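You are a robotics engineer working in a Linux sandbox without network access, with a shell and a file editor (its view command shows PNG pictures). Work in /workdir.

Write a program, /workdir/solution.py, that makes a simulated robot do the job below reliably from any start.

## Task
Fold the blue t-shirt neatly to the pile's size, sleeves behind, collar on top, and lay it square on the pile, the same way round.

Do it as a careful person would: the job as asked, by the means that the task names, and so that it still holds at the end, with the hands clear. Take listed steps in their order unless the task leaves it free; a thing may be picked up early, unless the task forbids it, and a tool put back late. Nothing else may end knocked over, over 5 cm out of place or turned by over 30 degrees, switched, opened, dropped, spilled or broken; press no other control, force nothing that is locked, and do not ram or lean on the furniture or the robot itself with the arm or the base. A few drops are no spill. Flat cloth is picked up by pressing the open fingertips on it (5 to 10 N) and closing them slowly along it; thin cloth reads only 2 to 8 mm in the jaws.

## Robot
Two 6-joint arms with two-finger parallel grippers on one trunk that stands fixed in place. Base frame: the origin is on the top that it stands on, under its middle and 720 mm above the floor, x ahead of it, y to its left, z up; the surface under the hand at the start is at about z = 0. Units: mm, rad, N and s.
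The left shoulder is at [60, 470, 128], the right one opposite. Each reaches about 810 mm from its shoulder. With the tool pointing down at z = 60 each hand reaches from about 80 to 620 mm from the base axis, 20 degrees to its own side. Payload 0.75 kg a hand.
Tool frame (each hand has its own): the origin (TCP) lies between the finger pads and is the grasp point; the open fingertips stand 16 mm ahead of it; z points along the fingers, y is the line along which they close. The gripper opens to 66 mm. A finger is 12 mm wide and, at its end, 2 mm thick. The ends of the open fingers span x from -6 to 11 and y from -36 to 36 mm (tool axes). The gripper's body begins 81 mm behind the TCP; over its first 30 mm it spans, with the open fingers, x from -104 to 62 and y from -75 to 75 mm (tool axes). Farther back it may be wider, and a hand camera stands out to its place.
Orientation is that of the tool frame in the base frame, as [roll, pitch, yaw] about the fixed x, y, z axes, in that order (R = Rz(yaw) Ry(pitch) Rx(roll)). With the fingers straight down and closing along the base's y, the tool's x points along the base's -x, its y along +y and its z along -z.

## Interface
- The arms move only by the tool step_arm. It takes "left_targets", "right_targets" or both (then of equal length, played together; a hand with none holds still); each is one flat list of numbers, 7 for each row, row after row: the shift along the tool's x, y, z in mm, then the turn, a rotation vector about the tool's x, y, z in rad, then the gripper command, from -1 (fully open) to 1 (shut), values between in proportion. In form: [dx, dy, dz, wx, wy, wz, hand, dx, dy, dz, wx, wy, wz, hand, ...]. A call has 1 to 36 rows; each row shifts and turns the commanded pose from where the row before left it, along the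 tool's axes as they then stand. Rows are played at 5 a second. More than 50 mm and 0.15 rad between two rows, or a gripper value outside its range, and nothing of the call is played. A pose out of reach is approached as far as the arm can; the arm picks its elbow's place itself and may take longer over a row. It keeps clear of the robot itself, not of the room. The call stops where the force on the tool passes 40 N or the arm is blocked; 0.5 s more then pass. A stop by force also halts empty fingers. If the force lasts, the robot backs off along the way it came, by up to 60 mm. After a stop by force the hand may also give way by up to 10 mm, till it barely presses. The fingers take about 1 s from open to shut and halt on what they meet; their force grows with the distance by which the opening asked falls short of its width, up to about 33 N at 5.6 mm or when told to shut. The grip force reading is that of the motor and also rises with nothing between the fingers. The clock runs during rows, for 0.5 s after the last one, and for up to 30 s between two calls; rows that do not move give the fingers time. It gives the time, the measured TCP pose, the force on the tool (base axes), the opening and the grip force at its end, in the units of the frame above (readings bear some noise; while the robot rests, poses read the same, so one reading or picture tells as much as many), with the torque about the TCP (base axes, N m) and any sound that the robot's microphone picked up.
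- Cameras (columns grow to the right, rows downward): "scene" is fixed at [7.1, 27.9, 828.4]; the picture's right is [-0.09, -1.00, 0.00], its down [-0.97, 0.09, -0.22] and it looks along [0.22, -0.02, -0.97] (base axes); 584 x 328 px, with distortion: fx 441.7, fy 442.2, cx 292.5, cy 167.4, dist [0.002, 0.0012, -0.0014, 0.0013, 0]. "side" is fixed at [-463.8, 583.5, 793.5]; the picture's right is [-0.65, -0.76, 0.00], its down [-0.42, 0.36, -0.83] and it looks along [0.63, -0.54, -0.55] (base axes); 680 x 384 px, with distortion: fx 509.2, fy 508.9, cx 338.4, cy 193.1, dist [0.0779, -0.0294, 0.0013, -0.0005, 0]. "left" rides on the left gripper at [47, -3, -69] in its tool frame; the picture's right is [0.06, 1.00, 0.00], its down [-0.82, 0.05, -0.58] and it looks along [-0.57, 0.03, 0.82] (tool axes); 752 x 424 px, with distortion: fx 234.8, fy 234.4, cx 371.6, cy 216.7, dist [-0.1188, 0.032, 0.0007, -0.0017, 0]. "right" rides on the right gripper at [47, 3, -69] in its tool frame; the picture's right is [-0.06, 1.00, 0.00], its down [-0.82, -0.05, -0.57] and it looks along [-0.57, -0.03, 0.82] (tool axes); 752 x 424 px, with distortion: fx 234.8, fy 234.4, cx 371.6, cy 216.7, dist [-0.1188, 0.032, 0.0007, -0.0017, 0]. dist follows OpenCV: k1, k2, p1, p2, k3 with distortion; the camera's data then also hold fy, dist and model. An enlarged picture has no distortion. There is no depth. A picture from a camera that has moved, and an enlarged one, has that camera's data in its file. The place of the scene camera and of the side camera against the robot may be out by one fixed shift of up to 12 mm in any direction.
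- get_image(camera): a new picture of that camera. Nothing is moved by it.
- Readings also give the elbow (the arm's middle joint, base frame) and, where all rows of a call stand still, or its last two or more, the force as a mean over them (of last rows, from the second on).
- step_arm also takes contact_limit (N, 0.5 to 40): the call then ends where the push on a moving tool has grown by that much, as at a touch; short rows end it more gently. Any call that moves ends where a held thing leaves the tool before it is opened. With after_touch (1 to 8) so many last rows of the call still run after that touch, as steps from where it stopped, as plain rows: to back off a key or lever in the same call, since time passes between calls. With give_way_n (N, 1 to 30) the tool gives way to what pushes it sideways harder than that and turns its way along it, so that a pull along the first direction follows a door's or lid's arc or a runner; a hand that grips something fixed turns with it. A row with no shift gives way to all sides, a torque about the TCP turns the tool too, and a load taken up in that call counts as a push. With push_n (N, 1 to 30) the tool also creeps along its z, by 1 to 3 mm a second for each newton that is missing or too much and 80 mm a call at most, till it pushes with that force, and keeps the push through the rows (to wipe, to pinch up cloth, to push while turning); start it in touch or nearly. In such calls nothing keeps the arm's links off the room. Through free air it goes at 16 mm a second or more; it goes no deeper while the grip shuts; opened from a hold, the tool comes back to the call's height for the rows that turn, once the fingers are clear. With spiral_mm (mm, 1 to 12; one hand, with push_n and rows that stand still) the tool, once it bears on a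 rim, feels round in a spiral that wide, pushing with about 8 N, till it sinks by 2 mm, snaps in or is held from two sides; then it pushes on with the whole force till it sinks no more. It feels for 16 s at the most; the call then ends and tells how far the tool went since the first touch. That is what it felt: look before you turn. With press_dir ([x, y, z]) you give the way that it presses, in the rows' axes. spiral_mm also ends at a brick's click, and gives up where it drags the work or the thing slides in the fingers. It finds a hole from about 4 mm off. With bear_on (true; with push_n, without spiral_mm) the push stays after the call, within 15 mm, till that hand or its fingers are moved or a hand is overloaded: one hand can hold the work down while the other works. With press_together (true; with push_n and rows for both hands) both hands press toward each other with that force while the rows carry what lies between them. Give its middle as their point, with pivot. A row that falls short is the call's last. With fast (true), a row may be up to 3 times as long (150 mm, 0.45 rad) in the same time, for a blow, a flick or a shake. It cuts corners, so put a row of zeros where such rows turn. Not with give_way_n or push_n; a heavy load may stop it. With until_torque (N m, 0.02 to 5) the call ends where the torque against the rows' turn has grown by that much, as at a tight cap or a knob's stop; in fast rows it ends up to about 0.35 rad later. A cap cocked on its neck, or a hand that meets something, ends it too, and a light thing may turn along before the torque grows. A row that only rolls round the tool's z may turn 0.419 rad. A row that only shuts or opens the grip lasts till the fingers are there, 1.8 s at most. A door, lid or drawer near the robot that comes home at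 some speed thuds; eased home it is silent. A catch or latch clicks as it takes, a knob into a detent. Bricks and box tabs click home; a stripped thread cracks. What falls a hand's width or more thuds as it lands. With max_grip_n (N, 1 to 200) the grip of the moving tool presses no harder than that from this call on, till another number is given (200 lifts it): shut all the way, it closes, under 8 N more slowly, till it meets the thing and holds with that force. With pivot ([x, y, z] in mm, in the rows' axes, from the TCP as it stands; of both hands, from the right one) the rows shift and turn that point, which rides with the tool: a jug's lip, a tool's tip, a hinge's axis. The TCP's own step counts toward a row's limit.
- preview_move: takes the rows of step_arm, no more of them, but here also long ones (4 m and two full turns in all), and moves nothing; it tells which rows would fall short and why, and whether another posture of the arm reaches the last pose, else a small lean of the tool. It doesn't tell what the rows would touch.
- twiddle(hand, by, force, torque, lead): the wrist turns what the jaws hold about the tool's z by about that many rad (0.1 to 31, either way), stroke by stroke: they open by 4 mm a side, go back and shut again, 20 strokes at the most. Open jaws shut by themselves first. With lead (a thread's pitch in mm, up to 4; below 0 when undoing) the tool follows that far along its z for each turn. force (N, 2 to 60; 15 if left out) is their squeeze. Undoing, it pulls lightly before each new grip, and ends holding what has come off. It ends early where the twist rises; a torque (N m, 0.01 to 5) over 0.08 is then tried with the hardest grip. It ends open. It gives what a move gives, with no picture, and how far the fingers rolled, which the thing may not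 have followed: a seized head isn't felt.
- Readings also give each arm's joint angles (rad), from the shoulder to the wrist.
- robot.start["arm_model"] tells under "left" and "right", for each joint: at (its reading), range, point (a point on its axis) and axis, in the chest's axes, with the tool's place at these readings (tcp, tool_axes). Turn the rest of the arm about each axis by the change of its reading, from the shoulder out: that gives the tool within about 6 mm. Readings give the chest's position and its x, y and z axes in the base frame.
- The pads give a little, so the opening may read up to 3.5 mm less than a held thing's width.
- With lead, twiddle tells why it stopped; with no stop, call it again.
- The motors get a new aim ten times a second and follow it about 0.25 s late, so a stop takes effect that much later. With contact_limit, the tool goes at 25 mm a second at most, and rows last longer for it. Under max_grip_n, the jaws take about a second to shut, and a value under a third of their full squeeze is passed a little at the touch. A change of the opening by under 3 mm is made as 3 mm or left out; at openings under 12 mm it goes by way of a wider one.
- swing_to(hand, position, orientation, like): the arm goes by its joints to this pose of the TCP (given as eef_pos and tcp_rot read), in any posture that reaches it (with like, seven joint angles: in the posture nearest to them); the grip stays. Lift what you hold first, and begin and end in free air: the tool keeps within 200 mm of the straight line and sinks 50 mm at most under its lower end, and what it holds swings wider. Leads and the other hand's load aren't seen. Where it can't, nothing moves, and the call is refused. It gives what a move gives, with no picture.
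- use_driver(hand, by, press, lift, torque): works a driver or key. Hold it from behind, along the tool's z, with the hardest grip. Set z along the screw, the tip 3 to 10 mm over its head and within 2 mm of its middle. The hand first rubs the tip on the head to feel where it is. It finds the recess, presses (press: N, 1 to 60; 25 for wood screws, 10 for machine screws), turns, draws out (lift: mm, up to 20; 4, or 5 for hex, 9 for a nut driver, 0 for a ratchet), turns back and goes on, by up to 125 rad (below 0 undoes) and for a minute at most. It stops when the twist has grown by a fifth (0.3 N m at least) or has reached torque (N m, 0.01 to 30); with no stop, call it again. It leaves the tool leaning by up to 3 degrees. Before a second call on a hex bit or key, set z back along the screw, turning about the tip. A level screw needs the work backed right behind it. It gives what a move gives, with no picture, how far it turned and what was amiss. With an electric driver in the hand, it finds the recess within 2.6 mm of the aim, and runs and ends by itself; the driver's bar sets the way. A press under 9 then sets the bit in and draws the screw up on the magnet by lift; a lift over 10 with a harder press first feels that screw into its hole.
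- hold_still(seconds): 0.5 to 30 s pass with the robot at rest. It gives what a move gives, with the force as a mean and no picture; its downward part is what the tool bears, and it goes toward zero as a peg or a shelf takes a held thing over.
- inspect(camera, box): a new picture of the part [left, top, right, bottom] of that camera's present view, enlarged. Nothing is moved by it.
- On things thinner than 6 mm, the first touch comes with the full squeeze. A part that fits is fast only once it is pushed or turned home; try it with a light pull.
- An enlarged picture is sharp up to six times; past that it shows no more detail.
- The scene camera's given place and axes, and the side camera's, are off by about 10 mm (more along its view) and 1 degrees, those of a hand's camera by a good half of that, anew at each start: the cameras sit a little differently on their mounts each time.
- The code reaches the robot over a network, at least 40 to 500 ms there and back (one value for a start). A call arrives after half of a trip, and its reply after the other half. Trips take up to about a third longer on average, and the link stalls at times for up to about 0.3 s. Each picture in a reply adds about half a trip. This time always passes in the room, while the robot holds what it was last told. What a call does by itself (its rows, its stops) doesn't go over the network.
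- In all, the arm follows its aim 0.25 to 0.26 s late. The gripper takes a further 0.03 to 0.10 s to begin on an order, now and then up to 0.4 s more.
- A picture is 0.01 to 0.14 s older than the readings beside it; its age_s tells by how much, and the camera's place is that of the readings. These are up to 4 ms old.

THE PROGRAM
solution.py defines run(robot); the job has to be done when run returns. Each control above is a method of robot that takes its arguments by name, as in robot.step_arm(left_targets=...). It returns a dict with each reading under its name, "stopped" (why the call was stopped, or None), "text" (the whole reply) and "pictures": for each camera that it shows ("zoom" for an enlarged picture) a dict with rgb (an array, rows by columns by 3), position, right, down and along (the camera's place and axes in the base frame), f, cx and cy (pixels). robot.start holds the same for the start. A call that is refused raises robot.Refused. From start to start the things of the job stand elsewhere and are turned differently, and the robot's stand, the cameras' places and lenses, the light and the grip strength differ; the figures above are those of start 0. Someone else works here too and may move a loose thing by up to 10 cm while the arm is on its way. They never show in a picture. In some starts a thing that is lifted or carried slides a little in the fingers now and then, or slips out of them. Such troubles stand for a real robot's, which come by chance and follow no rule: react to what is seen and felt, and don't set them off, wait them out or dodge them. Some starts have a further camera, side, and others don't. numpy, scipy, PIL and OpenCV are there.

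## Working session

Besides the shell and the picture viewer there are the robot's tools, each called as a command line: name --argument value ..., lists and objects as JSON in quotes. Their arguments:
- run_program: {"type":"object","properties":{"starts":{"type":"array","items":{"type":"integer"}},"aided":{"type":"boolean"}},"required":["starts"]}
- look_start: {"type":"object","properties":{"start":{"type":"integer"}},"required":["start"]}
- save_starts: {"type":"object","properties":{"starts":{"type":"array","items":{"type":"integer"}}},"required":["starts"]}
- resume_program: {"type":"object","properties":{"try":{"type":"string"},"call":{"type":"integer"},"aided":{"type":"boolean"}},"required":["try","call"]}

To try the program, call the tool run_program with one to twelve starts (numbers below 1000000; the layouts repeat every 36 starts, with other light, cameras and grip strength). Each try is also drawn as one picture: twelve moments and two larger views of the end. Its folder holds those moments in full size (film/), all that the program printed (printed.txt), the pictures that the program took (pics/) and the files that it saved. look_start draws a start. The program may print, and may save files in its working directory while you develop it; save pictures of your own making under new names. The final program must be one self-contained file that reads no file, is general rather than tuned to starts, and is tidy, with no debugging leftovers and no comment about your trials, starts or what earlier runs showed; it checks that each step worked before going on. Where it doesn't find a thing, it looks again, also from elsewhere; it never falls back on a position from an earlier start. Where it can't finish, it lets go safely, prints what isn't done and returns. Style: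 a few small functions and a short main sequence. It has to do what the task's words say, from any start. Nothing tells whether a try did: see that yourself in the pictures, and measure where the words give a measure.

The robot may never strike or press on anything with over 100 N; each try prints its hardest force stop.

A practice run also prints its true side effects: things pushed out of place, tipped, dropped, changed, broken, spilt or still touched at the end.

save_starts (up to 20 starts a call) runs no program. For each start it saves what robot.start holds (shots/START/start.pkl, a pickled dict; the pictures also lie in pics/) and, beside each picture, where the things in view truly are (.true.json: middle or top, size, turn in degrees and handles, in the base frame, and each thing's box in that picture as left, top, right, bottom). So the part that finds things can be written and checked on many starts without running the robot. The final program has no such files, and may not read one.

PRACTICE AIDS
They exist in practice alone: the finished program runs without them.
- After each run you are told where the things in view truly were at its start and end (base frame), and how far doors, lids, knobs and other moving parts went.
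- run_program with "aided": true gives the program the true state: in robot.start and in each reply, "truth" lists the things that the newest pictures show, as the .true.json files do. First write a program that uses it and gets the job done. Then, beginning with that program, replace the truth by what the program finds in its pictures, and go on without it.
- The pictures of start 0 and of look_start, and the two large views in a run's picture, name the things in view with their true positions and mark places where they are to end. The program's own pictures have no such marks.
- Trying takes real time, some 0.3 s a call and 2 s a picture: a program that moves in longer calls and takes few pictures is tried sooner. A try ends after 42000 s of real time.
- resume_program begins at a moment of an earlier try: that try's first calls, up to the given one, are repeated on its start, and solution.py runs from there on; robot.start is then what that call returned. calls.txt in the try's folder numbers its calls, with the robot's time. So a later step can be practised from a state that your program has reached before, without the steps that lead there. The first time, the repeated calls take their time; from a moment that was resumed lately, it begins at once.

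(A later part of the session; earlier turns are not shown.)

```bash
cd /workdir; sed -n 1,440p dev/core.py
```

```text
"""Fold the crumpled blue t-shirt and lay it on the pile.

The shirt is lifted by its cuffs and spread, taken again at the hem and at a shoulder, laid down
to and fro so that both sides and sleeves fold behind, picked up across its middle and laid doubled
on the pile. Lengths are in mm and angles in rad, in the base frame unless a Frame is named.
"""
from collections import namedtuple
from contextlib import suppress

import cv2
import numpy as np
from scipy.ndimage import binary_dilation, binary_erosion, binary_fill_holes
from scipy.spatial.transform import Rotation

HANDS = ("left", "right")
SIDE = {"left": 1, "right": -1}
ARM_ROOT = {hand: np.array([60.0, 470 * SIDE[hand], 128]) for hand in HANDS}
REACH, TO_TIPS = 782, 12
OPEN, SHUT, KEEP = 66, 0, np.nan

# The spread shirt: u across from its middle, v from the collar down to the hem.
HALF_SHIRT = [(0, 8), (30, 6), (53, 0), (140, 43), (247, 100), (199, 180), (157, 171), (157, 422)]
SHIRT = HALF_SHIRT + [(-u, v) for u, v in HALF_SHIRT[::-1]]
STRIP_WIDTH, STRIP_LENGTH, FOLDED_LENGTH = 172, 422, 229

# The crumpled shirt from above: u runs from the cuff at one end to the cuff at the other.
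HEAP = [(238, 22), (208, 51), (195, 46), (148, 56), (112, 73), (85, 61), (61, 70), (38, 52), (37, 13),
        (25, 5), (5, 4), (-6, -18), (8, -29), (11, -38), (-7, -83), (17, -107), (44, -97), (61, -103),
        (133, -69), (161, -84), (189, -60), (196, -46), (249, -22)]

# A place to pinch: its point on an outline, the way that the hand faces there, the hand's lean and opening,
# the part of the outline (middle, half size) by which it is found, and how far (mm, rad) it may be from a guess.
Grip = namedtuple("Grip", "name outline point facing lean jaws spot size doubt z")
CUFFS = (Grip("the first cuff", HEAP, (8, -14), (1, 0), 0.3, 50, (8, -14), (90, 100), (110, 0.15), 18),
         Grip("the second cuff", HEAP, (230, -10), (-1, 0), 0.3, 44, (230, -10), (90, 100), (110, 0.15), 8))
HEM = Grip("the hem", SHIRT, (96, 401), (0, -1), 0.25, 60, (130, 415), (85, 60), (75, 0.6), 5)
SHOULDER = Grip("the shoulder", SHIRT, (93, 36), (0, 1), 0.2, 46, (62, 8), (80, 50), (36, 0.2), 6)

# The rim of the pile's top (u, v from its middle toward the collar, z); its print is a hole in the outline.
HALF_RIM = [(0, 95, 30), (19, 96, 31), (37, 100, 32), (52, 104, 31), (64, 94, 33), (79, 89, 33), (90, 82, 33),
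            (89, 44, 37), (87, 0, 39), (85, -55, 38), (83, -92, 36), (77, -104, 33), (54, -108, 33), (0, -112, 32)]
RIM = np.array(HALF_RIM + [(-u, v, z) for u, v, z in HALF_RIM[-2::-1]], float)
HALF_PILE = [corner[:2] for corner in HALF_RIM] + [(0, -69), (21, -60), (30, -39), (21, -18), (0, -9)]
PILE = HALF_PILE + [(-u, v) for u, v in HALF_PILE[::-1]]
PILE_SIZE, RIM_LEVEL, PILE_TOP = (189, 224), 35, 42

# Views of the pile for the hand beside it and for the other: distance, slant outward and sideways, turn of the hand.
NEAR_VIEWS = [(340, 0, 0, 0), (200, 0, 0.2, -1.8), (200, -0.15, 0, 0), (200, 0, -0.25, 1.8), (340, 0, -0.2, 1.8)]
FAR_VIEWS = [(340, 0.65, -0.3, -1.8), (340, 0.9, 0, 0), (200, 0.9, -0.3, 0), (200, 0.65, 0, 1.5), (340, 0.6, 0, 1.8)]

# By how much each joint and two tilts of the tool are usually misread.
USUAL_OFFSETS = np.radians([0.9, 0.25, 0.3, 2.3, 2.3, 2.5, 0.5, 0.5])


class Trouble(Exception):
    """A step has not worked and the job cannot go on."""


# ---------------------------------------------------------------- geometry

def unit(angle):
    return np.array([np.cos(angle), np.sin(angle)])


def heading(vector):
    return np.arctan2(vector[1], vector[0])


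def left_of(vector):
    return np.array([-vector[1], vector[0]])


def wrap(angle, around=0.0, period=2 * np.pi):
    return around + (angle - around + period / 2) % period - period / 2


class Frame:
    """Axes on the table with v along angle; u lies to its right, or to its left if flip is -1."""

    def __init__(self, origin, angle, flip=1):
        self.origin, self.angle, self.flip = np.array(origin, float), angle, flip
        self.v = unit(angle)
        self.u = -flip * left_of(self.v)

    def at(self, points):
        return self.origin + np.asarray(points, float) @ [self.u, self.v]

    def inside(self, xy):
        return (np.asarray(xy) - self.origin) @ np.transpose([self.u, self.v])

    def pinned(self, point, xy, turn=0.0):
        """This frame turned and shifted so that its own point comes to lie at xy."""
        angle = self.angle + turn
        return Frame(xy - Frame((0, 0), angle, self.flip).at(point), angle, self.flip)


# ---------------------------------------------------------------- arms

def aim(xy=(KEEP, KEEP), z=KEEP, yaw=KEEP, lean=(KEEP, KEEP), jaws=KEEP):
    """A goal for one hand. It faces along yaw, closes across that, and its fingers tilt toward lean."""
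    return np.array([*xy, z, yaw, *lean, jaws], float)


def tilt(lean):
    return Rotation.from_rotvec(np.asarray(lean) @ [[0, -1, 0], [1, 0, 0]])


def orientation(lean, yaw):
    return tilt(lean) * Rotation.from_euler("yz", [np.pi, yaw])


def posture(hand, wrists):
    """For each place of the wrist: the upper arm's angle from upright and the forearm's direction."""
    arm = wrists - ARM_ROOT[hand]
    length, level = np.linalg.norm(arm, axis=1), np.linalg.norm(arm[:, :2], axis=1)
    slope, bend = np.arctan2(level, arm[:, 2]), np.arccos(np.minimum(length / 606, 1))
    return slope - bend, np.c_[arm[:, :2] * (np.sin(slope + bend) / level)[:, None], np.cos(slope + bend)]


def joints(hand, position, rotation):
    """Points and axes of the arm's six joints at a tool pose, and of two tilts of the tool itself."""
    root, (tool_x, tool_y, fingers) = ARM_ROOT[hand], rotation.apply(np.eye(3))
    wrist, tips = position - 200 * fingers, position + 16 * fingers
    forearm = posture(hand, wrist[None])[1][0]
    across = (*left_of(unit(heading(wrist - root))), 0)
    axes = np.array([(0, 0, 1), across, across, forearm, np.cross(forearm, fingers), fingers, tool_x, tool_y])
    points = np.array([root, root, wrist - 300 * forearm, wrist, wrist, wrist, tips, tips])
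    return points, axes / np.linalg.norm(axes, axis=1)[:, None]


def joint_angles(hand, position, rotation):
    """The angles of the joints that carry weight, in the order of joints()."""
    fingers = rotation.apply([0, 0, 1])
    wrist = position - 200 * fingers
    (upper_arm,), (forearm,) = posture(hand, wrist[None])
    elbow, pitch = np.arccos(forearm[2]) - upper_arm, np.arccos(forearm @ fingers)
    return np.array([heading(wrist - ARM_ROOT[hand]), upper_arm, elbow, 0, pitch, 0, 0, 0])


def trailing(angles):
    """How far each joint trails its command, going back and forth; the shoulder's way back is against the load."""
    reach = np.sin(angles[1]) + np.sin(angles[1] + angles[2])
    return np.radians([[-0.1, -0.1 - 0.42 * reach ** 2, -0.7, 0, -0.4, 0, 0, 0], [0.1, 0.5, 0.3, 0, 0.2, 0, 0, 0]])


def displaced(hand, pose, offsets):
    """The tool pose that results when the joints are turned by small offsets."""
    (position, rotation), (points, axes) = pose, joints(hand, *pose)
    turns = axes * offsets[:, None]
    return position + np.cross(turns, position - points).sum(0), Rotation.from_rotvec(turns.sum(0)) * rotation


def from_pole(points):
    """The distance from the axis of the camera pole, which leans back between the arms."""
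    return np.hypot(points[..., 0] + np.interp(points[..., 2], [55, 425], [0, 117]), points[..., 1])


def strain(hand, goal, leans):
    """How far each lean is from what the arm can do at a goal without meeting its own stand.
    A straight wrist, at which the arm may stall, counts a little too."""
    root = ARM_ROOT[hand]
    wrist, body, bulge = (goal[:3] + tilt(leans).apply((*ahead * unit(goal[3]), up))
                          for ahead, up in ((0, 200), (24, 69), (37, 56)))
    (upper_arm, forearm), fingers = posture(hand, wrist), (goal[:3] - wrist) / 200
    straightness = (forearm * fingers).sum(1)
    excess = [np.linalg.norm(wrist - root, axis=1) - 594,
              300 * (upper_arm - 1.39),
              200 * (np.cos(2.08) - straightness),
              10 * (0.27 + fingers[:, 2] - forearm[:, 2] * straightness),
              45 - ((wrist - root)[:, :2] * (1, -SIDE[hand])).max(1),
              175 - np.linalg.norm(bulge - (*root[:2], 61), axis=1),
              130 - from_pole(body),
              93 - from_pole(wrist - forearm * np.arange(0, 200, 40)[:, None, None]).min(0)]
    return np.maximum(excess, 0).sum(0)


def nearest_lean(hand, goal):
    """The goal's lean, or the nearest one that the arm can take; the fingers go level only if they must."""
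    lean = goal[4:6]
    if strain(hand, goal, lean[None])[0] > 0:
        for spacing in (0.1, 0.01):
            leans = lean + spacing * np.mgrid[-16:17, -16:17].reshape(2, -1).T
            change, flat = np.linalg.norm(leans - goal[4:6], axis=1), np.linalg.norm(leans, axis=1) - 1.3
            lean = leans[np.argmin(strain(hand, goal, leans) + change + 4 * np.maximum(flat, 0))]
    return lean


def into_reach(hand, xy, z):
    """The least level shift that brings a place within the hand's reach."""
    back, above = ARM_ROOT[hand][:2] - xy, max(z - ARM_ROOT[hand][2], 112)
    return back * max(0, 1 - np.sqrt(REACH ** 2 - above ** 2) / np.linalg.norm(back))


def tool_pose(hand, goal):
    return goal[:3], orientation(nearest_lean(hand, goal), goal[3])


def levelled(hand, goal):
    """The goal turned so that the hand faces the way it has to lean, which keeps both fingertips level."""
    lean = nearest_lean(hand, goal)
    return aim(goal[:2], goal[2], heading(lean), lean, goal[6])


def jaw_command(opening):
    return float(np.clip(1 - 2 * opening / OPEN, -1, 1))


class Arms:
    """Moves the hands through goals. Readings and commands differ from the real poses by the joints' offsets."""

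    def __init__(self, robot):
        self.robot, self.readings = robot, robot.start
        self.goal, self.sent, self.angles, self.lead = {}, {}, {}, {}
        self.offsets, self.mounts = {hand: np.zeros(8) for hand in HANDS}, {hand: [] for hand in HANDS}
        for hand in HANDS:
            self.take_measured(hand, self.opening(hand))

    def read_pose(self, hand):
        return np.array(self.readings[hand + "_eef_pos"]), Rotation.from_euler("xyz", self.readings[hand + "_tcp_rot"])

    def pose(self, hand):
        return displaced(hand, self.read_pose(hand), self.offsets[hand])

    def opening(self, hand):
        return self.readings[hand + "_gripper_width"]

    def holds(self, hand):
        return 1 < self.opening(hand) < 15

    def take_measured(self, hand, jaws):
        self.sent[hand], (position, rotation) = self.read_pose(hand), self.pose(hand)
        self.angles[hand], self.lead[hand] = joint_angles(hand, position, rotation), np.zeros(8)
        fingers = rotation.apply([0, 0, 1])
        lean = unit(heading(fingers)) * np.arccos(np.clip(-fingers[2], -1, 1))
        yaw = heading((tilt(lean).inv() * rotation).apply([-1, 0, 0]))
        self.goal[hand] = aim(position[:2], position[2], wrap(yaw, heading(position - ARM_ROOT[hand])), lean, jaws)

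    def command(self, hand, goal):
        """The pose to send for a goal: it allows for the offsets and leads each joint the way that it moves."""
        pose = tool_pose(hand, goal)
        angles = joint_angles(hand, *pose)
        self.lead[hand] = np.clip(self.lead[hand] + 4 * wrap(angles - self.angles[hand]), *trailing(angles))
        self.angles[hand] = angles
        return displaced(hand, pose, self.lead[hand] - self.offsets[hand])

    def true_up(self, hand):
        """Make the next move good what the hand has sagged; in height alone if the cloth may be pulling at it."""
        position, rotation = displaced(hand, self.read_pose(hand), self.lead[hand])
        if self.goal[hand][6] == SHUT:
            position[:2], rotation = self.sent[hand][0][:2], self.sent[hand][1]
        self.sent[hand] = position, rotation

    def true_up_together(self):
        """Make the next move good what both hands have trailed, except along the cloth that they hold between them."""
        gaps = {hand: displaced(hand, self.read_pose(hand), self.lead[hand])[0] - self.sent[hand][0] for hand in HANDS}
        between = self.sent["left"][0] - self.sent["right"][0]
        pull = between * (between @ (gaps["left"] - gaps["right"])) / (2 * between @ between)
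        for hand in HANDS:
            self.sent[hand] = self.sent[hand][0] + gaps[hand] - SIDE[hand] * pull, self.sent[hand][1]

    def plan(self, leg, hands, step):
        """Rows that lead the hands to the goals of one leg, each with the pose where it ends."""
        start = dict(self.goal)
        for hand in set(hands) & set(leg):
            goal = self.goal[hand] = np.where(np.isnan(leg[hand]), start[hand], leg[hand])
            goal[:2] += into_reach(hand, goal[:2], goal[2])
            goal[3] = wrap(goal[3], heading(goal[:2] - ARM_ROOT[hand][:2]))
        ways = {hand: self.goal[hand] - start[hand] for hand in hands}
        count = max(max(np.linalg.norm(way[:3]) / leg.get("step", step), np.linalg.norm(way[3:6]) / 0.13)
                    for way in ways.values())
        for share in np.linspace(0, 1, max(int(np.ceil(count)), leg.get("rows", 1)) + 1)[1:]:
            poses = {hand: self.command(hand, start[hand] + ways[hand] * share) for hand in hands}
            steps = {hand: (position - self.sent[hand][0], (self.sent[hand][1].inv() * rotation).as_rotvec())
                     for hand, (position, rotation) in poses.items()}
            parts = 1 + int(max(max(np.linalg.norm(shift) / 49.5, np.linalg.norm(turn) / 0.149)
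                                for shift, turn in steps.values()))
            for _ in range(parts):
                row = {}
                for hand, (shift, turn) in steps.items():
                    position, rotation = self.sent[hand]
                    row[hand] = [*rotation.inv().apply(shift / parts), *turn / parts, jaw_command(self.goal[hand][6])]
                    self.sent[hand] = position + shift / parts, rotation * Rotation.from_rotvec(turn / parts)
                yield row, dict(self.sent)

    def move(self, *legs, step=45, **options):
        """Play legs like {hand: aim(...)}; a leg may also name its "step" in mm or its least number of "rows"."""
        hands = [hand for hand in HANDS if any(hand in leg for leg in legs)]
        rows = [row for leg in legs for row in self.plan(leg, hands, step)]
        for first in range(0, len(rows), 36):
            batch = rows[first:first + 36]
            targets = {hand + "_targets": [float(x) for row, _ in batch for x in row[hand]] for hand in hands}
            self.readings = self.robot.step_arm(**targets, **options)
            short = max(np.linalg.norm(self.read_pose(hand)[0] - batch[-1][1][hand][0]) for hand in hands) > 55
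            if self.readings["stopped"] or short:
                for hand in hands:
                    self.take_measured(hand, self.goal[hand][6])
                raise Trouble(self.readings["stopped"] or "an arm fell short of its goal")
        for hand in hands:
            self.true_up(hand)

    def open_jaws(self, openings):
        """Settle, then open the fingers in a row of their own, which lasts till they are there."""
        self.move({hand: aim() for hand in openings})
        self.readings = self.robot.step_arm(**{hand + "_targets": [0.0] * 6 + [jaw_command(jaws)]
                                               for hand, jaws in openings.items()})
        for hand, jaws in openings.items():
            self.goal[hand][6] = jaws
            self.true_up(hand)

    def rise(self, hands, z):
        low = [hand for hand in hands if self.goal[hand][2] < z]
        if low:
            self.move({hand: aim(z=z) for hand in low})

    def park(self, hands=HANDS):
        self.rise(hands, 170)
        self.move({hand: aim((215, 370 * SIDE[hand]), 320, -SIDE[hand] * np.pi / 2, (0, -0.22 * SIDE[hand]), OPEN)
                   for hand in hands})

    def let_go(self, hands, away=(0, 0)):
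        """Open a little, so that the fingers do not spread the cloth, and draw them out of it."""
        goals = {hand: self.goal[hand] for hand in hands}
        self.open_jaws(dict.fromkeys(hands, 30))
        self.move(dict({hand: aim(goal[:2] + away, goal[2] + 45) for hand, goal in goals.items()}, step=25),
                  {hand: aim(z=max(130, goal[2] + 60)) for hand, goal in goals.items()})

    def put_down(self):
        holding = [hand for hand in HANDS if self.goal[hand][6] == SHUT]
        if holding:
            with suppress(Trouble):
                self.move({hand: aim(z=min(self.goal[hand][2], 90)) for hand in holding}, step=30)
            self.let_go(holding)

    def press_and_shut(self, hands, force):
        """Press the open fingertips down and shut them, a second time if the squeeze has stayed weak."""
        down = np.mean([self.pose(hand)[1].inv().apply([0, 0, -1]) for hand in hands], 0)
        self.move(dict({hand: aim() for hand in hands}, rows=7), {hand: aim(jaws=SHUT) for hand in hands},
                  push_n=force, press_dir=(down / np.linalg.norm(down)).tolist(), max_grip_n=25)
        for hand in hands:
            self.goal[hand][2] = self.pose(hand)[0][2]
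        weak = [hand for hand in hands if self.readings[hand + "_grip_force"] < 15]
        if weak:
            self.move(dict({hand: aim() for hand in weak}, rows=2), max_grip_n=18)

    def pinch(self, goals, what, thickness=1, force=7, farther=3):
        """Pinch up the cloth under the goals. A grip thinner than thickness is spread out again and tried harder."""
        goals = {hand: levelled(hand, goal) for hand, goal in goals.items()}
        for attempt in range(4):
            self.move(dict(goals, rows=3), step=25)
            self.move({hand: aim(goal[:2] + unit(goal[3]) * farther * attempt) for hand, goal in goals.items()},
                      {hand: aim(z=23) for hand in goals}, step=10)
            self.press_and_shut(goals, force + 2 * attempt)
            goals = {hand: goal for hand, goal in goals.items()
                     if not self.holds(hand) or (self.opening(hand) < thickness and attempt < 2)}
            if not goals:
                return
            self.open_jaws({hand: goal[6] for hand, goal in goals.items()})
        raise Trouble("the fingers got no hold of " + what)

    def carry(self, *legs, step=45):
        """Move, and check that every hand that held the shirt still does."""
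        holding = [hand for hand in HANDS if self.goal[hand][6] == SHUT]
        self.move(*legs, step=step)
        if not all(self.holds(hand) for hand in holding):
            raise Trouble("the shirt slipped out of the fingers")


# ---------------------------------------------------------------- seeing

def project(camera, points):
    rays = np.asarray(points, float) - camera["position"]
    depth = np.maximum(rays @ camera["along"], 1e-3)
    x, y = rays @ camera["right"] / depth, rays @ camera["down"] / depth
    k1, k2, p1, p2 = camera["dist"][:4]
    r2 = np.minimum(x * x + y * y, 9)
    gain = 1 + k1 * r2 + k2 * r2 * r2
    return np.stack([camera["f"] * (x * gain + 2 * p1 * x * y + p2 * (r2 + 2 * x * x)) + camera["cx"],
                     camera["fy"] * (y * gain + p1 * (r2 + 2 * y * y) + 2 * p2 * x * y) + camera["cy"]], -1)


def blue(view):
    """+1 on the shirt and -1 off it, with the table as the measure of grey. Glare goes with what it blends into."""
    r, g, b = np.log(view.rgb + 12).transpose(2, 0, 1)
    b, g, white = b - r, g - r, view.rgb.min(2)
    glare = white > 0.8 * np.percentile(white, 99.9)
    table = (np.abs(b + 0.12) < 0.24) & (np.abs(g - 0.42 * b) < 0.08) & (white > 50) & ~glare
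    if table.any():
        b, g = b - np.percentile(b[table], 35), g - np.percentile(g[table], 35)
    shirt = binary_erosion((b > 0.33) & (g > 0.12) & (b > g), iterations=2)
    other = ~binary_fill_holes(binary_dilation(glare | ((b > 0.22) & (g > 0.06) & (b > g))))
    return np.where(cv2.watershed(np.uint8(view.rgb), np.int32(shirt + 2 * other)) == 1, 1, -1)


def blue_or_glare(view):
    return np.where(view.rgb[..., 2] > 0.95 * view.rgb.max(), 1, blue(view))


def pale(view):
    """Up to +1 where it is lighter and greener than round about, like the pile's top, and down to -1."""
    rgb = cv2.blur(view.rgb, (3, 3))
    light = np.log((rgb.min(2) + 20) / (265 - rgb.min(2))) + rgb @ np.float32([-1, 2, -1]) / 50
    around = np.ones([int(56 * view.camera["f"] / (view.camera["position"][2] - view.z)) | 1] * 2)
    high = cv2.dilate(np.where(view.clear, light, -9), around)
    low = cv2.erode(np.where(view.clear, light, 9), around)
    return np.clip(2 * (2 * light - high - low) / (np.abs(high - low) + 0.5), -1, 1)


def fingertips(pose, opening):
    return pose[0] + pose[1].apply([(6, side * opening / 2, 16) for side in (-1, 1)])


def mount_error(camera, pose, opening):
    """How far a hand's camera sits from its given place, judged by where it sees the dark fingertips; [] if unclear."""
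    tips = fingertips(pose, opening)
    grey, expected, offsets = np.log(camera["rgb"].mean(2, dtype=np.float32) + 20), project(camera, tips), []
    for side, tip in zip((-1, 1), expected):
        wedge = np.ones((61, 61), np.float32)
        cv2.fillPoly(wedge, [np.array([(0, 0), (60, 30), (60, 70), (18, 70), (-4, 16)]) * (side, 1) + (30, 20)], 0)
        around = cv2.getRectSubPix(grey, (121, 121), (tip[0], tip[1] + 10))
        _, score, _, at = cv2.minMaxLoc(cv2.matchTemplate(around, wedge, cv2.TM_CCOEFF_NORMED))
        if score < 0.72:
            return []
        offsets += [at[0] - 30, at[1] - 30]
    slopes = [(project(camera, tips - axis) - expected).ravel() for axis in pose[1].apply(np.eye(3))]
    return [np.linalg.lstsq(np.transpose(slopes), offsets, rcond=None)[0]]


class View:
    """A new picture, read on a level plane: +1 on the colour sought, -1 off it, 0 where it does not tell."""

    def __init__(self, arms, name, colour, z):
        self.name, self.z = name, z
        self.camera = self.picture = arms.robot.get_image(camera=name)["pictures"][name]
        self.rgb = cv2.GaussianBlur(self.picture["rgb"].astype(np.float32), (0, 0), 0.8)
        self.clear = np.ones(self.rgb.shape[:2], np.uint8)
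        if name in HANDS:
            self.read_pose = arms.read_pose(name)
            arms.mounts[name] += mount_error(self.picture, self.read_pose, arms.opening(name))
            self.place_camera(arms)
            finger = np.array([(-16, -16), (10, -12), (330, 30), (450, 30), (450, 330), (60, 330), (-18, 25)])
```

```bash
cd /workdir; sed -n 440,900p dev/core.py
```

```text
            finger = np.array([(-16, -16), (10, -12), (330, 30), (450, 30), (450, 330), (60, 330), (-18, 25)])
            for side, tip in zip((-1, 1), project(self.camera, fingertips(arms.pose(name), arms.opening(name)))):
                cv2.fillPoly(self.clear, [np.int32(tip + finger * (side, 1))], 0)
        self.evidence = np.float32(colour(self) * self.clear)

    def place_camera(self, arms):
        """Allow for what is known by now of the joints' offsets and of the camera's mount."""
        position, rotation = displaced(self.name, self.read_pose, arms.offsets[self.name])
        turn, mount = rotation * self.read_pose[1].inv(), np.median(arms.mounts[self.name] or [(0, 0, 0)], 0)
        axes = {axis: turn.apply(self.picture[axis]) for axis in ("right", "down", "along")}
        from_tool = turn.apply(self.picture["position"] - self.read_pose[0]) + rotation.apply(mount)
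        self.camera = dict(self.picture, position=position + from_tool, **axes)

    def __call__(self, xy):
        pixels = project(self.camera, np.concatenate([xy, np.full_like(xy[..., :1], self.z)], -1))
        return cv2.remap(self.evidence, pixels.astype(np.float32), None, cv2.INTER_LINEAR)


def square(half, cell):
    line = np.arange(-int(half / cell), int(half / cell) + 1) * float(cell)
    return np.stack(np.meshgrid(line, line), -1)


def fit(view, outline, frame, spot, size, reach, span, cell=2):
    """Shift frame by up to reach and turn it by up to span till the outline, within size of its
    point spot, suits the view best. Gives that frame and the share of the outline that agrees."""
    grid = square(max(size), cell)
    inside = np.zeros(grid.shape[:2], np.uint8)
    cv2.fillPoly(inside, [np.int32(((np.array(outline) - spot) / cell + len(grid) // 2) * 16)], 1, shift=4)
    depth = cell * (cv2.distanceTransform(inside, cv2.DIST_L2, 5) - cv2.distanceTransform(1 - inside, cv2.DIST_L2, 5))
    window = np.clip(3 - 3 * np.linalg.norm(grid / size, axis=2), 0, 1)
    weights = np.float32(np.sign(depth) * np.exp(-(np.clip(depth, -99, 99) / 22) ** 2) * window)
    best, search = (frame, -1), square(max(size) + reach, cell) + spot
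    for turn in np.linspace(-span, span, 2 * int(span / 0.045) + 1):
        tried = frame.pinned(spot, frame.at(spot), turn)
        scores = cv2.matchTemplate(view(tried.at(search)), weights, cv2.TM_CCORR) / np.abs(weights).sum()
        _, score, _, at = cv2.minMaxLoc(scores)
        if score > best[1]:
            best = tried.pinned(spot, tried.at(spot + (np.array(at) - len(scores) // 2) * cell)), score
    return best


def edge(view, start, way, reach=150):
    """The distance from start along way at which the colour ends."""
    distances = np.arange(0.0, reach)
    band = start + distances[:, None, None] * way + np.arange(-12, 13, 3)[:, None] * left_of(way)
    return distances[np.argmax(np.cumsum(view(band).mean(1)))]


def home_in(arms, hand, grip, frame):
    """Bring a hand down over a grip, fitting its outline anew on the way; gives the goal for the pinch.
    If the outline is lost, the hand starts again from higher up and searches more widely."""
    for highest, first_doubt in ((150, grip.doubt), (240, np.add(grip.doubt, (60, 0.3)))):
        arms.rise([hand], highest)
        for z, doubt in ((highest, first_doubt), (105, (26, 0.15)), (62, (12, 0))):
            facing = frame.at(grip.facing) - frame.origin
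            arms.move({hand: aim(frame.at(grip.spot), z, heading(facing), facing * grip.lean, OPEN)})
            seen, score = fit(View(arms, hand, blue, grip.z), grip.outline, frame, grip.spot, grip.size, *doubt)
            if score < 0.4:
                break
            frame = seen
        else:
            return aim(frame.at(grip.point), 45, heading(facing), facing * grip.lean, grip.jaws)
    raise Trouble(grip.name + " was not found")


def look_down(arms, hand, point, along, colour, z, height):
    """The view of a point on the level z from a hand that faces along or against the given way."""
    facing = unit(wrap(heading(along), heading(point - ARM_ROOT[hand][:2]), np.pi))
    arms.rise([hand], z + 75)
    arms.move({hand: aim(point + (32 - 0.21 * height) * facing, max(z + height, arms.goal[hand][2]),
                         heading(facing), (0, 0), OPEN)}, {hand: aim(z=z + height)})
    return View(arms, hand, colour, z)


def middle_across(arms, hand, point, along, height=60):
    """The middle of the folded shirt beside point, its width there and the view."""
    view = look_down(arms, hand, point, along, blue, 8, height)
    left, right = (edge(view, point, side * left_of(along)) for side in (1, -1))
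    return point + left_of(along) * (left - right) / 2, left + right, view


def find_end(arms, hand, tip, out):
    """The middle of the folded shirt's end that points along out."""
    for height in (140, 75):
        middle, _, view = middle_across(arms, hand, tip - 35 * out, out, height)
        tip = middle + out * (edge(view, middle - 30 * out, out) - 30)
    return tip


def find_heap(arms):
    """The crumpled shirt's frame, as the first camera that sees it well has it."""
    for name in ("scene", *HANDS):
        view = View(arms, name, blue, 12)
        heap, score = fit(view, HEAP, Frame((100, 0), np.pi / 2), (120, -15), (190, 150), 300, np.pi, 4)
        if score > 0.5:
            return heap
    raise Trouble("the crumpled shirt was not found")


def fit_pile(view, frame, reach, span):
    return fit(view, PILE, frame, (0, 0), (170, 190), reach, span, 4)


def look_at_pile(arms, hand, pile, distance, outward, sideways, turn, colour=pale, z=RIM_LEVEL):
    """Aim a hand's camera at the pile and give its view."""
    out = unit(heading(pile.origin - ARM_ROOT[hand][:2]))
    yaw = heading(out) + turn * SIDE[hand]
    lean = outward * out + sideways * SIDE[hand] * left_of(out) - 0.19 * unit(yaw)
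    tcp = (*pile.origin, RIM_LEVEL) - orientation(lean, yaw).apply((47 - 0.19 * distance, 0, 0.98 * distance - 69))
    arms.move({hand: aim(tcp[:2], tcp[2], yaw, lean, OPEN)})
    return View(arms, hand, colour, z)


def near_and_far(pile):
    return HANDS if pile.origin[1] > 0 else HANDS[::-1]


def rim_equations(view, seen, pile):
    """For each clear bit of the rim: its factors for the arm's offsets and the pile's x, y and turn, and its gap."""
    bits = [(a + (b - a) * share, left_of(unit(heading(b - a)))) for a, b in zip(RIM, RIM[1:])
            for share in np.linspace(0, 1, 2 * int(np.linalg.norm(b - a) / 12) + 1)[1::2]]
    (rim, outward), steps = map(np.array, zip(*bits)), np.arange(-12, 12.1, 0.5)
    sums = np.cumsum(view(seen.at(rim[:, None, :2] + outward[:, None] * (steps[:, None] - 0.25))), 1)
    found = np.c_[seen.at(rim[:, :2] + outward * steps[sums.argmax(1), None]), [view.z] * len(rim)]
    rim, outward = np.c_[pile.at(rim[:, :2]), rim[:, 2]], outward @ [pile.u, pile.v]
    rays = found - view.camera["position"]
    normals = np.c_[outward, -(rays[:, :2] * outward).sum(1) / rays[:, 2]]
    shifts = [np.cross(axis, found - point) for point, axis in zip(*joints(view.name, *view.read_pose))]
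    shifts += [(-1, 0, 0), (0, -1, 0), np.cross(rim - (*pile.origin, 0), (0, 0, 1)), rim - found]
    clear = (sums.max(1) - np.maximum(sums[:, -1], 0) > 6) & (normals[:, 2] > 0)
    return np.transpose([(normals * shift).sum(1) for shift in shifts])[clear]


def adjust(arms, pile, fits):
    """Alter the joints' offsets and the pile's place so that the fits of all views agree, outliers apart."""
    rows = []
    for view, seen in fits:
        own = rim_equations(view, seen, pile)
        rows.append(np.c_[own[:, :8] * (view.name == "left"), own[:, :8] * (view.name == "right"), own[:, 8:]])
    factors, gaps = np.vstack(rows)[:, :-1], np.vstack(rows)[:, -1]
    stiffness = np.diag((4 / np.r_[USUAL_OFFSETS, USUAL_OFFSETS, 100, 100, 1]) ** 2)
    pull, weights = stiffness @ np.r_[arms.offsets["left"], arms.offsets["right"], 0, 0, 0], 1
    for _ in range(10):
        change = np.linalg.solve(factors.T * weights @ factors + stiffness, factors.T * weights @ gaps - pull)
        weights = 1 / (1 + ((gaps - factors @ change) / 2.5) ** 2)
    arms.offsets = {"left": arms.offsets["left"] + change[:8], "right": arms.offsets["right"] + change[8:16]}
    return Frame(pile.origin + change[16:18], pile.angle + change[18])


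def reconcile(arms, views, pile):
    """The pile's place by all views, which also settle which end is the collar."""
    pile = max(pile, Frame(pile.origin, pile.angle + np.pi),
               key=lambda frame: sum(fit_pile(view, frame, 90, 0.25)[1] for view in views))
    for doubt in ((90, 0.25), (30, 0.1), (8, 0)):
        fits = [(view, *fit_pile(view, pile, *doubt)) for view in views]
        pile = adjust(arms, pile, [(view, seen) for view, seen, score in fits if score > 0.2])
        for view in views:
            view.place_camera(arms)
    return pile


def survey(arms, pile):
    """Look at the pile from many postures of both arms; this gives its place and the offsets of their joints."""
    views = []
    for hand, plan in zip(near_and_far(pile), (NEAR_VIEWS, FAR_VIEWS)):
        views += [look_at_pile(arms, hand, pile, *how) for how in plan]
        arms.park([hand])
    return reconcile(arms, views, pile)


def pile_guesses(arms):
    """Likely places of the pile as the parked hands and the scene camera see them, the best first."""
    fits = [fit_pile(View(arms, name, pale, RIM_LEVEL), Frame((200, 230 * side), 0), 140, np.pi)
            for hand, side in SIDE.items() for name in (hand, "scene")]
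    return [frame for frame, _ in sorted(fits, key=lambda found: -found[1])]


def find_pile(arms):
    """The pile's frame, with v toward its collar."""
    for guess in pile_guesses(arms):
        hand = near_and_far(guess)[0]
        pile, score = fit_pile(look_at_pile(arms, hand, guess, *NEAR_VIEWS[0]), guess, 120, np.pi)
        if score > 0.33:
            return survey(arms, pile)
        arms.park([hand])
    raise Trouble("the pile was not found")


def check_pile(arms, pile):
    """The pile's place, found anew if it has been moved."""
    hand = near_and_far(pile)[0]
    seen, score = fit_pile(look_at_pile(arms, hand, pile, *NEAR_VIEWS[0]), pile, 120, 0.5)
    arms.park([hand])
    stayed = score > 0.25 and np.abs(pile.inside(seen.at(RIM[:, :2])) - RIM[:, :2]).max() < 13
    return pile if stayed else find_pile(arms)


# ---------------------------------------------------------------- folding

def take(arms, frame, thickness=1, **grips):
    """Find and pinch the grips that are named for the hands, looking first where frame has them.
    If they do not agree with each other, the shirt has been moved in between and they are sought anew."""
    for _ in range(3):
        goals = {hand: home_in(arms, hand, grip, frame) for hand, grip in grips.items()}
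        shifts = [goals[hand][:2] - frame.at(grip.point) for hand, grip in grips.items()]
        if np.linalg.norm(shifts[-1] - shifts[0]) < 45:
            break
        frame = Frame(frame.origin + shifts[-1], frame.angle, frame.flip)
    arms.pinch(goals, " and ".join(grip.name for grip in grips.values()), thickness)


def spread(arms, way):
    """Let the shirt hang by its cuffs and lay it face up with the hem toward x * way; the left hand lets go.
    Gives the frame in which the hem is to be expected."""
    x, y, early, last = (330, 95, (-48, -44), 175) if way > 0 else (160, 130, (40, 10), 140)

    def hold(back, half, z, lean, **pace):
        return dict({hand: aim((x - way * back, y + side * half), z, -side * np.pi / 2, (0, -side * lean))
                     for hand, side in SIDE.items()}, **pace)

    arms.carry(dict({hand: aim(z=100) for hand in HANDS}, step=30), hold(way * (x - 270), 160, 280, 0.5),
               hold(way * (x - 270), 215, 420, 0.6))
    arms.carry(hold(early[0], 220, 415, 0.6), hold(early[1], 228, 365, 0.5, step=25), hold(0, 228, 320, 0.4, step=15))
    left_x = max(190, x - 225 * way)
    arms.carry(hold(90, 228, 260, 0.4),
               dict(left=aim((left_x, y + 228), last, lean=(0, -0.3)),
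                    right=aim((max(135, x - 225 * way), y - 228), last)),
               dict(left=aim((left_x, y + 210), 150 if way > 0 else 70)))
    arms.let_go(["left"])
    arms.move(dict(left=aim((280, y + 170), 300, jaws=OPEN)))
    return Frame((0, 0), np.pi / 2 * (1 - way), way).pinned(HEM.point, (311, -40) if way > 0 else (174, 48))


def lay_collar(arms, way):
    """Hang the shirt by cuff and hem and lay its collar part flat; the right hand lets go.
    Gives the frame in which the shoulder is to be expected."""
    y, cuff = (-200, (180, 120)) if way > 0 else (0, (160, 105))

    def spot(ahead, left):
        return 282 + way * ahead, y + left

    arms.carry(dict(left=aim(z=100), right=aim(z=200), step=30),
               dict(left=aim((270 + 40 * way, y + 170), 400, -np.pi / 2 * (1 + way / 2), (0, -0.3)),
                    right=aim((270 - 40 * way, y - 70), 300, np.pi / 2 * (1 + way / 2), (0, 0.2))),
               dict(left=aim(spot(-70, 215), 530, -np.pi / 2, (0, 0)),
                    right=aim(spot(-70, -90), 430, np.pi / 2 * (1 + way), (0, 0))),
               dict(left=aim(spot(-165, 198), 480), right=aim(spot(-160, -120), 405), step=25))
    arms.carry(dict(left=aim(spot(-140, 216), 365), right=aim(spot(-130, -100), 290)),
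               dict(left=aim(spot(-20, 360), 150), right=aim(spot(*cuff), 70)), step=35)
    arms.let_go(["right"])
    return Frame((0, 0), 1.63 + 0.28 * way, way).pinned(SHOULDER.point, spot(75, 63 + 9 * way))


def free_place(pile, way):
    """Where the long folded strip can lie clear of the pile, in reach of both hands."""
    angle, middle, shift = (1.47, (287, -85), (0, -1)) if way > 0 else (2.1, (290, 55), (0.3, 1))
    rim = pile.at(square(1, 0.2).reshape(-1, 2) * (95, 112))
    for distance in range(0, 200, 5):
        strip = Frame(middle + distance * np.array(shift), angle, way)
        if (np.abs(strip.inside(rim)) > (139, 223)).any(1).all():
            return strip.pinned((0, STRIP_LENGTH / 2), strip.origin)
    raise Trouble("there is no room beside the pile")


def landing_errors(arms, strip):
    """For each hand: how much farther along u than planned the first side's edge has come to lie."""
    planned = {"right": (63 - 5 * strip.flip, 112), "left": (-27 - 5 * strip.flip, 400)}
    return {hand: np.clip(edge(View(arms, hand, blue, 3), strip.at((u - 35, v)), strip.u, 70) - 35, -20, 20)
            for hand, (u, v) in planned.items()}


def fold_sides(arms, strip):
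    """Hang the shirt by one side and lay it down to and fro, so that both sides come to lie under it.
    The way back follows where the first side has landed; if that is short, the strip is made narrower."""
    errors, narrower = dict.fromkeys(HANDS, 0), {"right": 5.5 + 3.5 * strip.flip, "left": 3 + 3 * strip.flip}

    def hold(u, z, lean=0.0, **pace):
        """The wider pinch at the hem has used up more cloth, so that hand keeps nearer to where the cloth lands."""
        places = {"right": (u, SHOULDER.point[1] - 3, z), "left": (u - 14 * lean, HEM.point[1] + 7, z - 10 + 20 * lean)}
        goals, hanging = {}, min(z / 187, 1)
        for hand, (u, v, z) in places.items():
            facing, less = -strip.v * SIDE[hand], narrower[hand] - min(errors[hand], 0) / 2
            goals[hand] = aim(strip.at((u + 0.9 * errors[hand] - less * (1 - hanging), v)), z - less * hanging,
                              heading(facing), 0.15 * facing - lean * strip.u)
        return dict(goals, **pace)

    y = arms.goal["left"][1]
    arms.carry(dict(left=aim(z=200), right=aim(z=100), step=30),
               dict(left=aim((280, y - 12), 390, -np.pi / 2, (0, -0.2)),
                    right=aim((280, y - 382), 390, np.pi / 2, (0, 0.2))),
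               hold(131, 369))
    arms.carry(hold(131, 369, rows=3), hold(27, 304), step=30)
    arms.carry(hold(-73, 226), hold(-104, 191), step=30)
    errors = landing_errors(arms, strip)
    arms.carry(hold(-107, 187), hold(-87, 177), hold(-50, 152, 0.1), hold(4, 120, 0.3), hold(44, 90, 0.5), step=25)
    arms.carry(hold(77, 54, 0.5), hold(92, 26, 0.5, step=12), step=25)
    arms.let_go(HANDS, away=strip.u * 12)


def measure_strip(arms, strip):
    """The strip's frame, with its origin where it is to be doubled, and its width there."""
    collar = find_end(arms, "right", strip.at((0, 4)), -strip.v)
    arms.park(["right"])
    hem = find_end(arms, "left", strip.at((0, STRIP_LENGTH)), strip.v)
    if abs(np.linalg.norm(hem - collar) - STRIP_LENGTH) > 70:
        raise Trouble("the shirt does not lie flat with its sides folded")
    along = unit(heading(hem - collar))
    expected = collar + along * (FOLDED_LENGTH - 2)
    middle, width, _ = middle_across(arms, "left", expected, along)
    arms.park(["left"])
    if abs(width - STRIP_WIDTH) > 30:
        middle, width = expected, STRIP_WIDTH
    return Frame(middle, heading(-along)), width


def astride(frame, holds, v, z, lifted=0.0, jaws=KEEP, **pace):
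    """Goals for both hands, facing each other across the v axis of frame and shifted together into reach.
    holds has the u of each hand's fingertips and its lean; the second hand leans more if it has to make room.
    As the strip is lifted (0 to 1), both lean farther inward, which keeps its sides from swinging open."""
    goals, least = {}, 0
    for hand, (u, lean) in holds.items():
        inward = -np.sign(u) * frame.u
        goals[hand] = aim(frame.at((u, v)), z, heading(inward), inward * max(lean + 0.2 * lifted, least), jaws)
        taken = nearest_lean(hand, goals[hand])
        goals[hand][:3] += tilt(taken).apply((0, 0, TO_TIPS))
        least = 1.2 - taken @ inward
    shift = sum(into_reach(hand, goal[:2], goal[2]) for hand, goal in goals.items())
    for goal in goals.values():
        goal[:2] += shift
    return dict(goals, **pace)


def take_strip(arms, fold, width, way, near, far):
    """Pinch the strip where each side lies under it. The hand from the pile's side leans as little as lets it face
    squarely across. Gives the holds as they have come out, drawn a little apart."""
    half = 42.5 - 1.25 * way + np.clip(0.15 * (width - STRIP_WIDTH), -0.5, 2.5)
    for lean in (0.31, 0.37, 0.43, 0.49, 0.55):
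        holds = {far: (-half, 0.89), near: (half, lean)}
        goals = astride(fold, holds, 0, 32, jaws=62)
        if abs(wrap(levelled(near, goals[near])[3] - goals[near][3])) < 0.1:
            break
    arms.move(astride(fold, holds, 0, 190), astride(fold, holds, 0, 70))
    arms.pinch(goals, "the strip", thickness=4.2, force=9, farther=-5)
    for hand, (u, lean) in holds.items():
        position, rotation = arms.pose(hand)
        holds[hand] = fold.inside((position + rotation.apply((0, 0, TO_TIPS)))[:2])[0] + 3 * np.sign(u), lean
    return holds


def against_swing(pile, holds, high, way):
    """The pile's frame, turned about its folded end against the swing of the hanging collar end. That goes toward
    the side that was folded last, or away from the far hand if that has to lean more for the sake of its reach."""
    far, folded_end = near_and_far(pile)[1], (0, -FOLDED_LENGTH / 2)
    goal = astride(pile, holds, 154, high, 1)[far]
    more_lean = (nearest_lean(far, goal) - goal[4:6]) @ pile.u
    return pile.pinned(folded_end, pile.at(folded_end), np.interp(more_lean, (0, 0.25), (-0.03 * way, 0.045)))


def lay_on_pile(arms, fold, width, pile, way):
    """Lift the strip across its middle, so that it hangs doubled, and lay it down from the collar on."""
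    holds, high = take_strip(arms, fold, width, way, *near_and_far(pile)), PILE_TOP + FOLDED_LENGTH + 14
    pile = against_swing(pile, holds, high, way)
    first, last, turn = fold.at((0, 110 if pile.v[0] > 0 else 0)), pile.at((0, 154)), wrap(pile.angle - fold.angle)
    arms.carry(astride(fold, holds, 10, 82, step=25),
               *[astride(Frame(first + (last - first) * share, fold.angle + turn * share), holds, 0, high, share)
                 for share in np.linspace(0, 1, 5)], step=30)
    for v, z, lifted in ((152, 221, 1), (139, 208, 1), (80, 176, 1), (-20, 81, 0.6), (-77, 37, 0), (-94, 26, 0)):
        arms.true_up_together()
        arms.carry(astride(pile, holds, v, PILE_TOP + z, lifted, rows=3), step=25)
    arms.let_go(HANDS, away=-pile.v * 15)


def misfit(view, pile):
    """By how much the folded shirt's edges and size differ from the pile's at the most."""
    differences = []
    for way, size in zip((pile.u, pile.v), PILE_SIZE):
        starts = pile.origin + np.outer((-55, 0, 55), left_of(way))
        gaps = [max(edge(view, start, side * way) for start in starts) - size / 2 for side in (-1, 1)]
        differences += [*gaps, sum(gaps)]
    return np.abs(differences).max()


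def check_result(arms, pile):
    """Look at the folded shirt from above, a second time in case it is overexposed."""
    arms.park()
    for colour in (blue, blue_or_glare):
        if misfit(look_at_pile(arms, near_and_far(pile)[0], pile, *NEAR_VIEWS[0], colour, PILE_TOP + 15), pile) <= 25:
            return
    raise Trouble("the shirt does not lie within 25 mm of the pile's size and edges")


def fold_shirt(arms):
    """The whole job. way is 1 where the shirt's hem is to be spread away from the robot, and -1 where toward it."""
    arms.park()
    pile = find_pile(arms)
    heap = find_heap(arms)
    way = -np.sign(heap.u[1])
    take(arms, heap, left=CUFFS[int(way < 0)], right=CUFFS[int(way > 0)])
    take(arms, spread(arms, way), thickness=2.65, left=HEM)
    take(arms, lay_collar(arms, way), right=SHOULDER)
    strip = free_place(pile, way)
    fold_sides(arms, strip)
    fold, width = measure_strip(arms, strip)
    pile = check_pile(arms, pile)
    lay_on_pile(arms, fold, width, pile, way)
    check_result(arms, pile)


def run(robot):
    arms = Arms(robot)
    try:
        fold_shirt(arms)
    except (Trouble, robot.Refused) as trouble:
        print("Not done:", trouble)
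        with suppress(Trouble, robot.Refused):
            arms.put_down()
    with suppress(Trouble, robot.Refused):
        arms.park()
```

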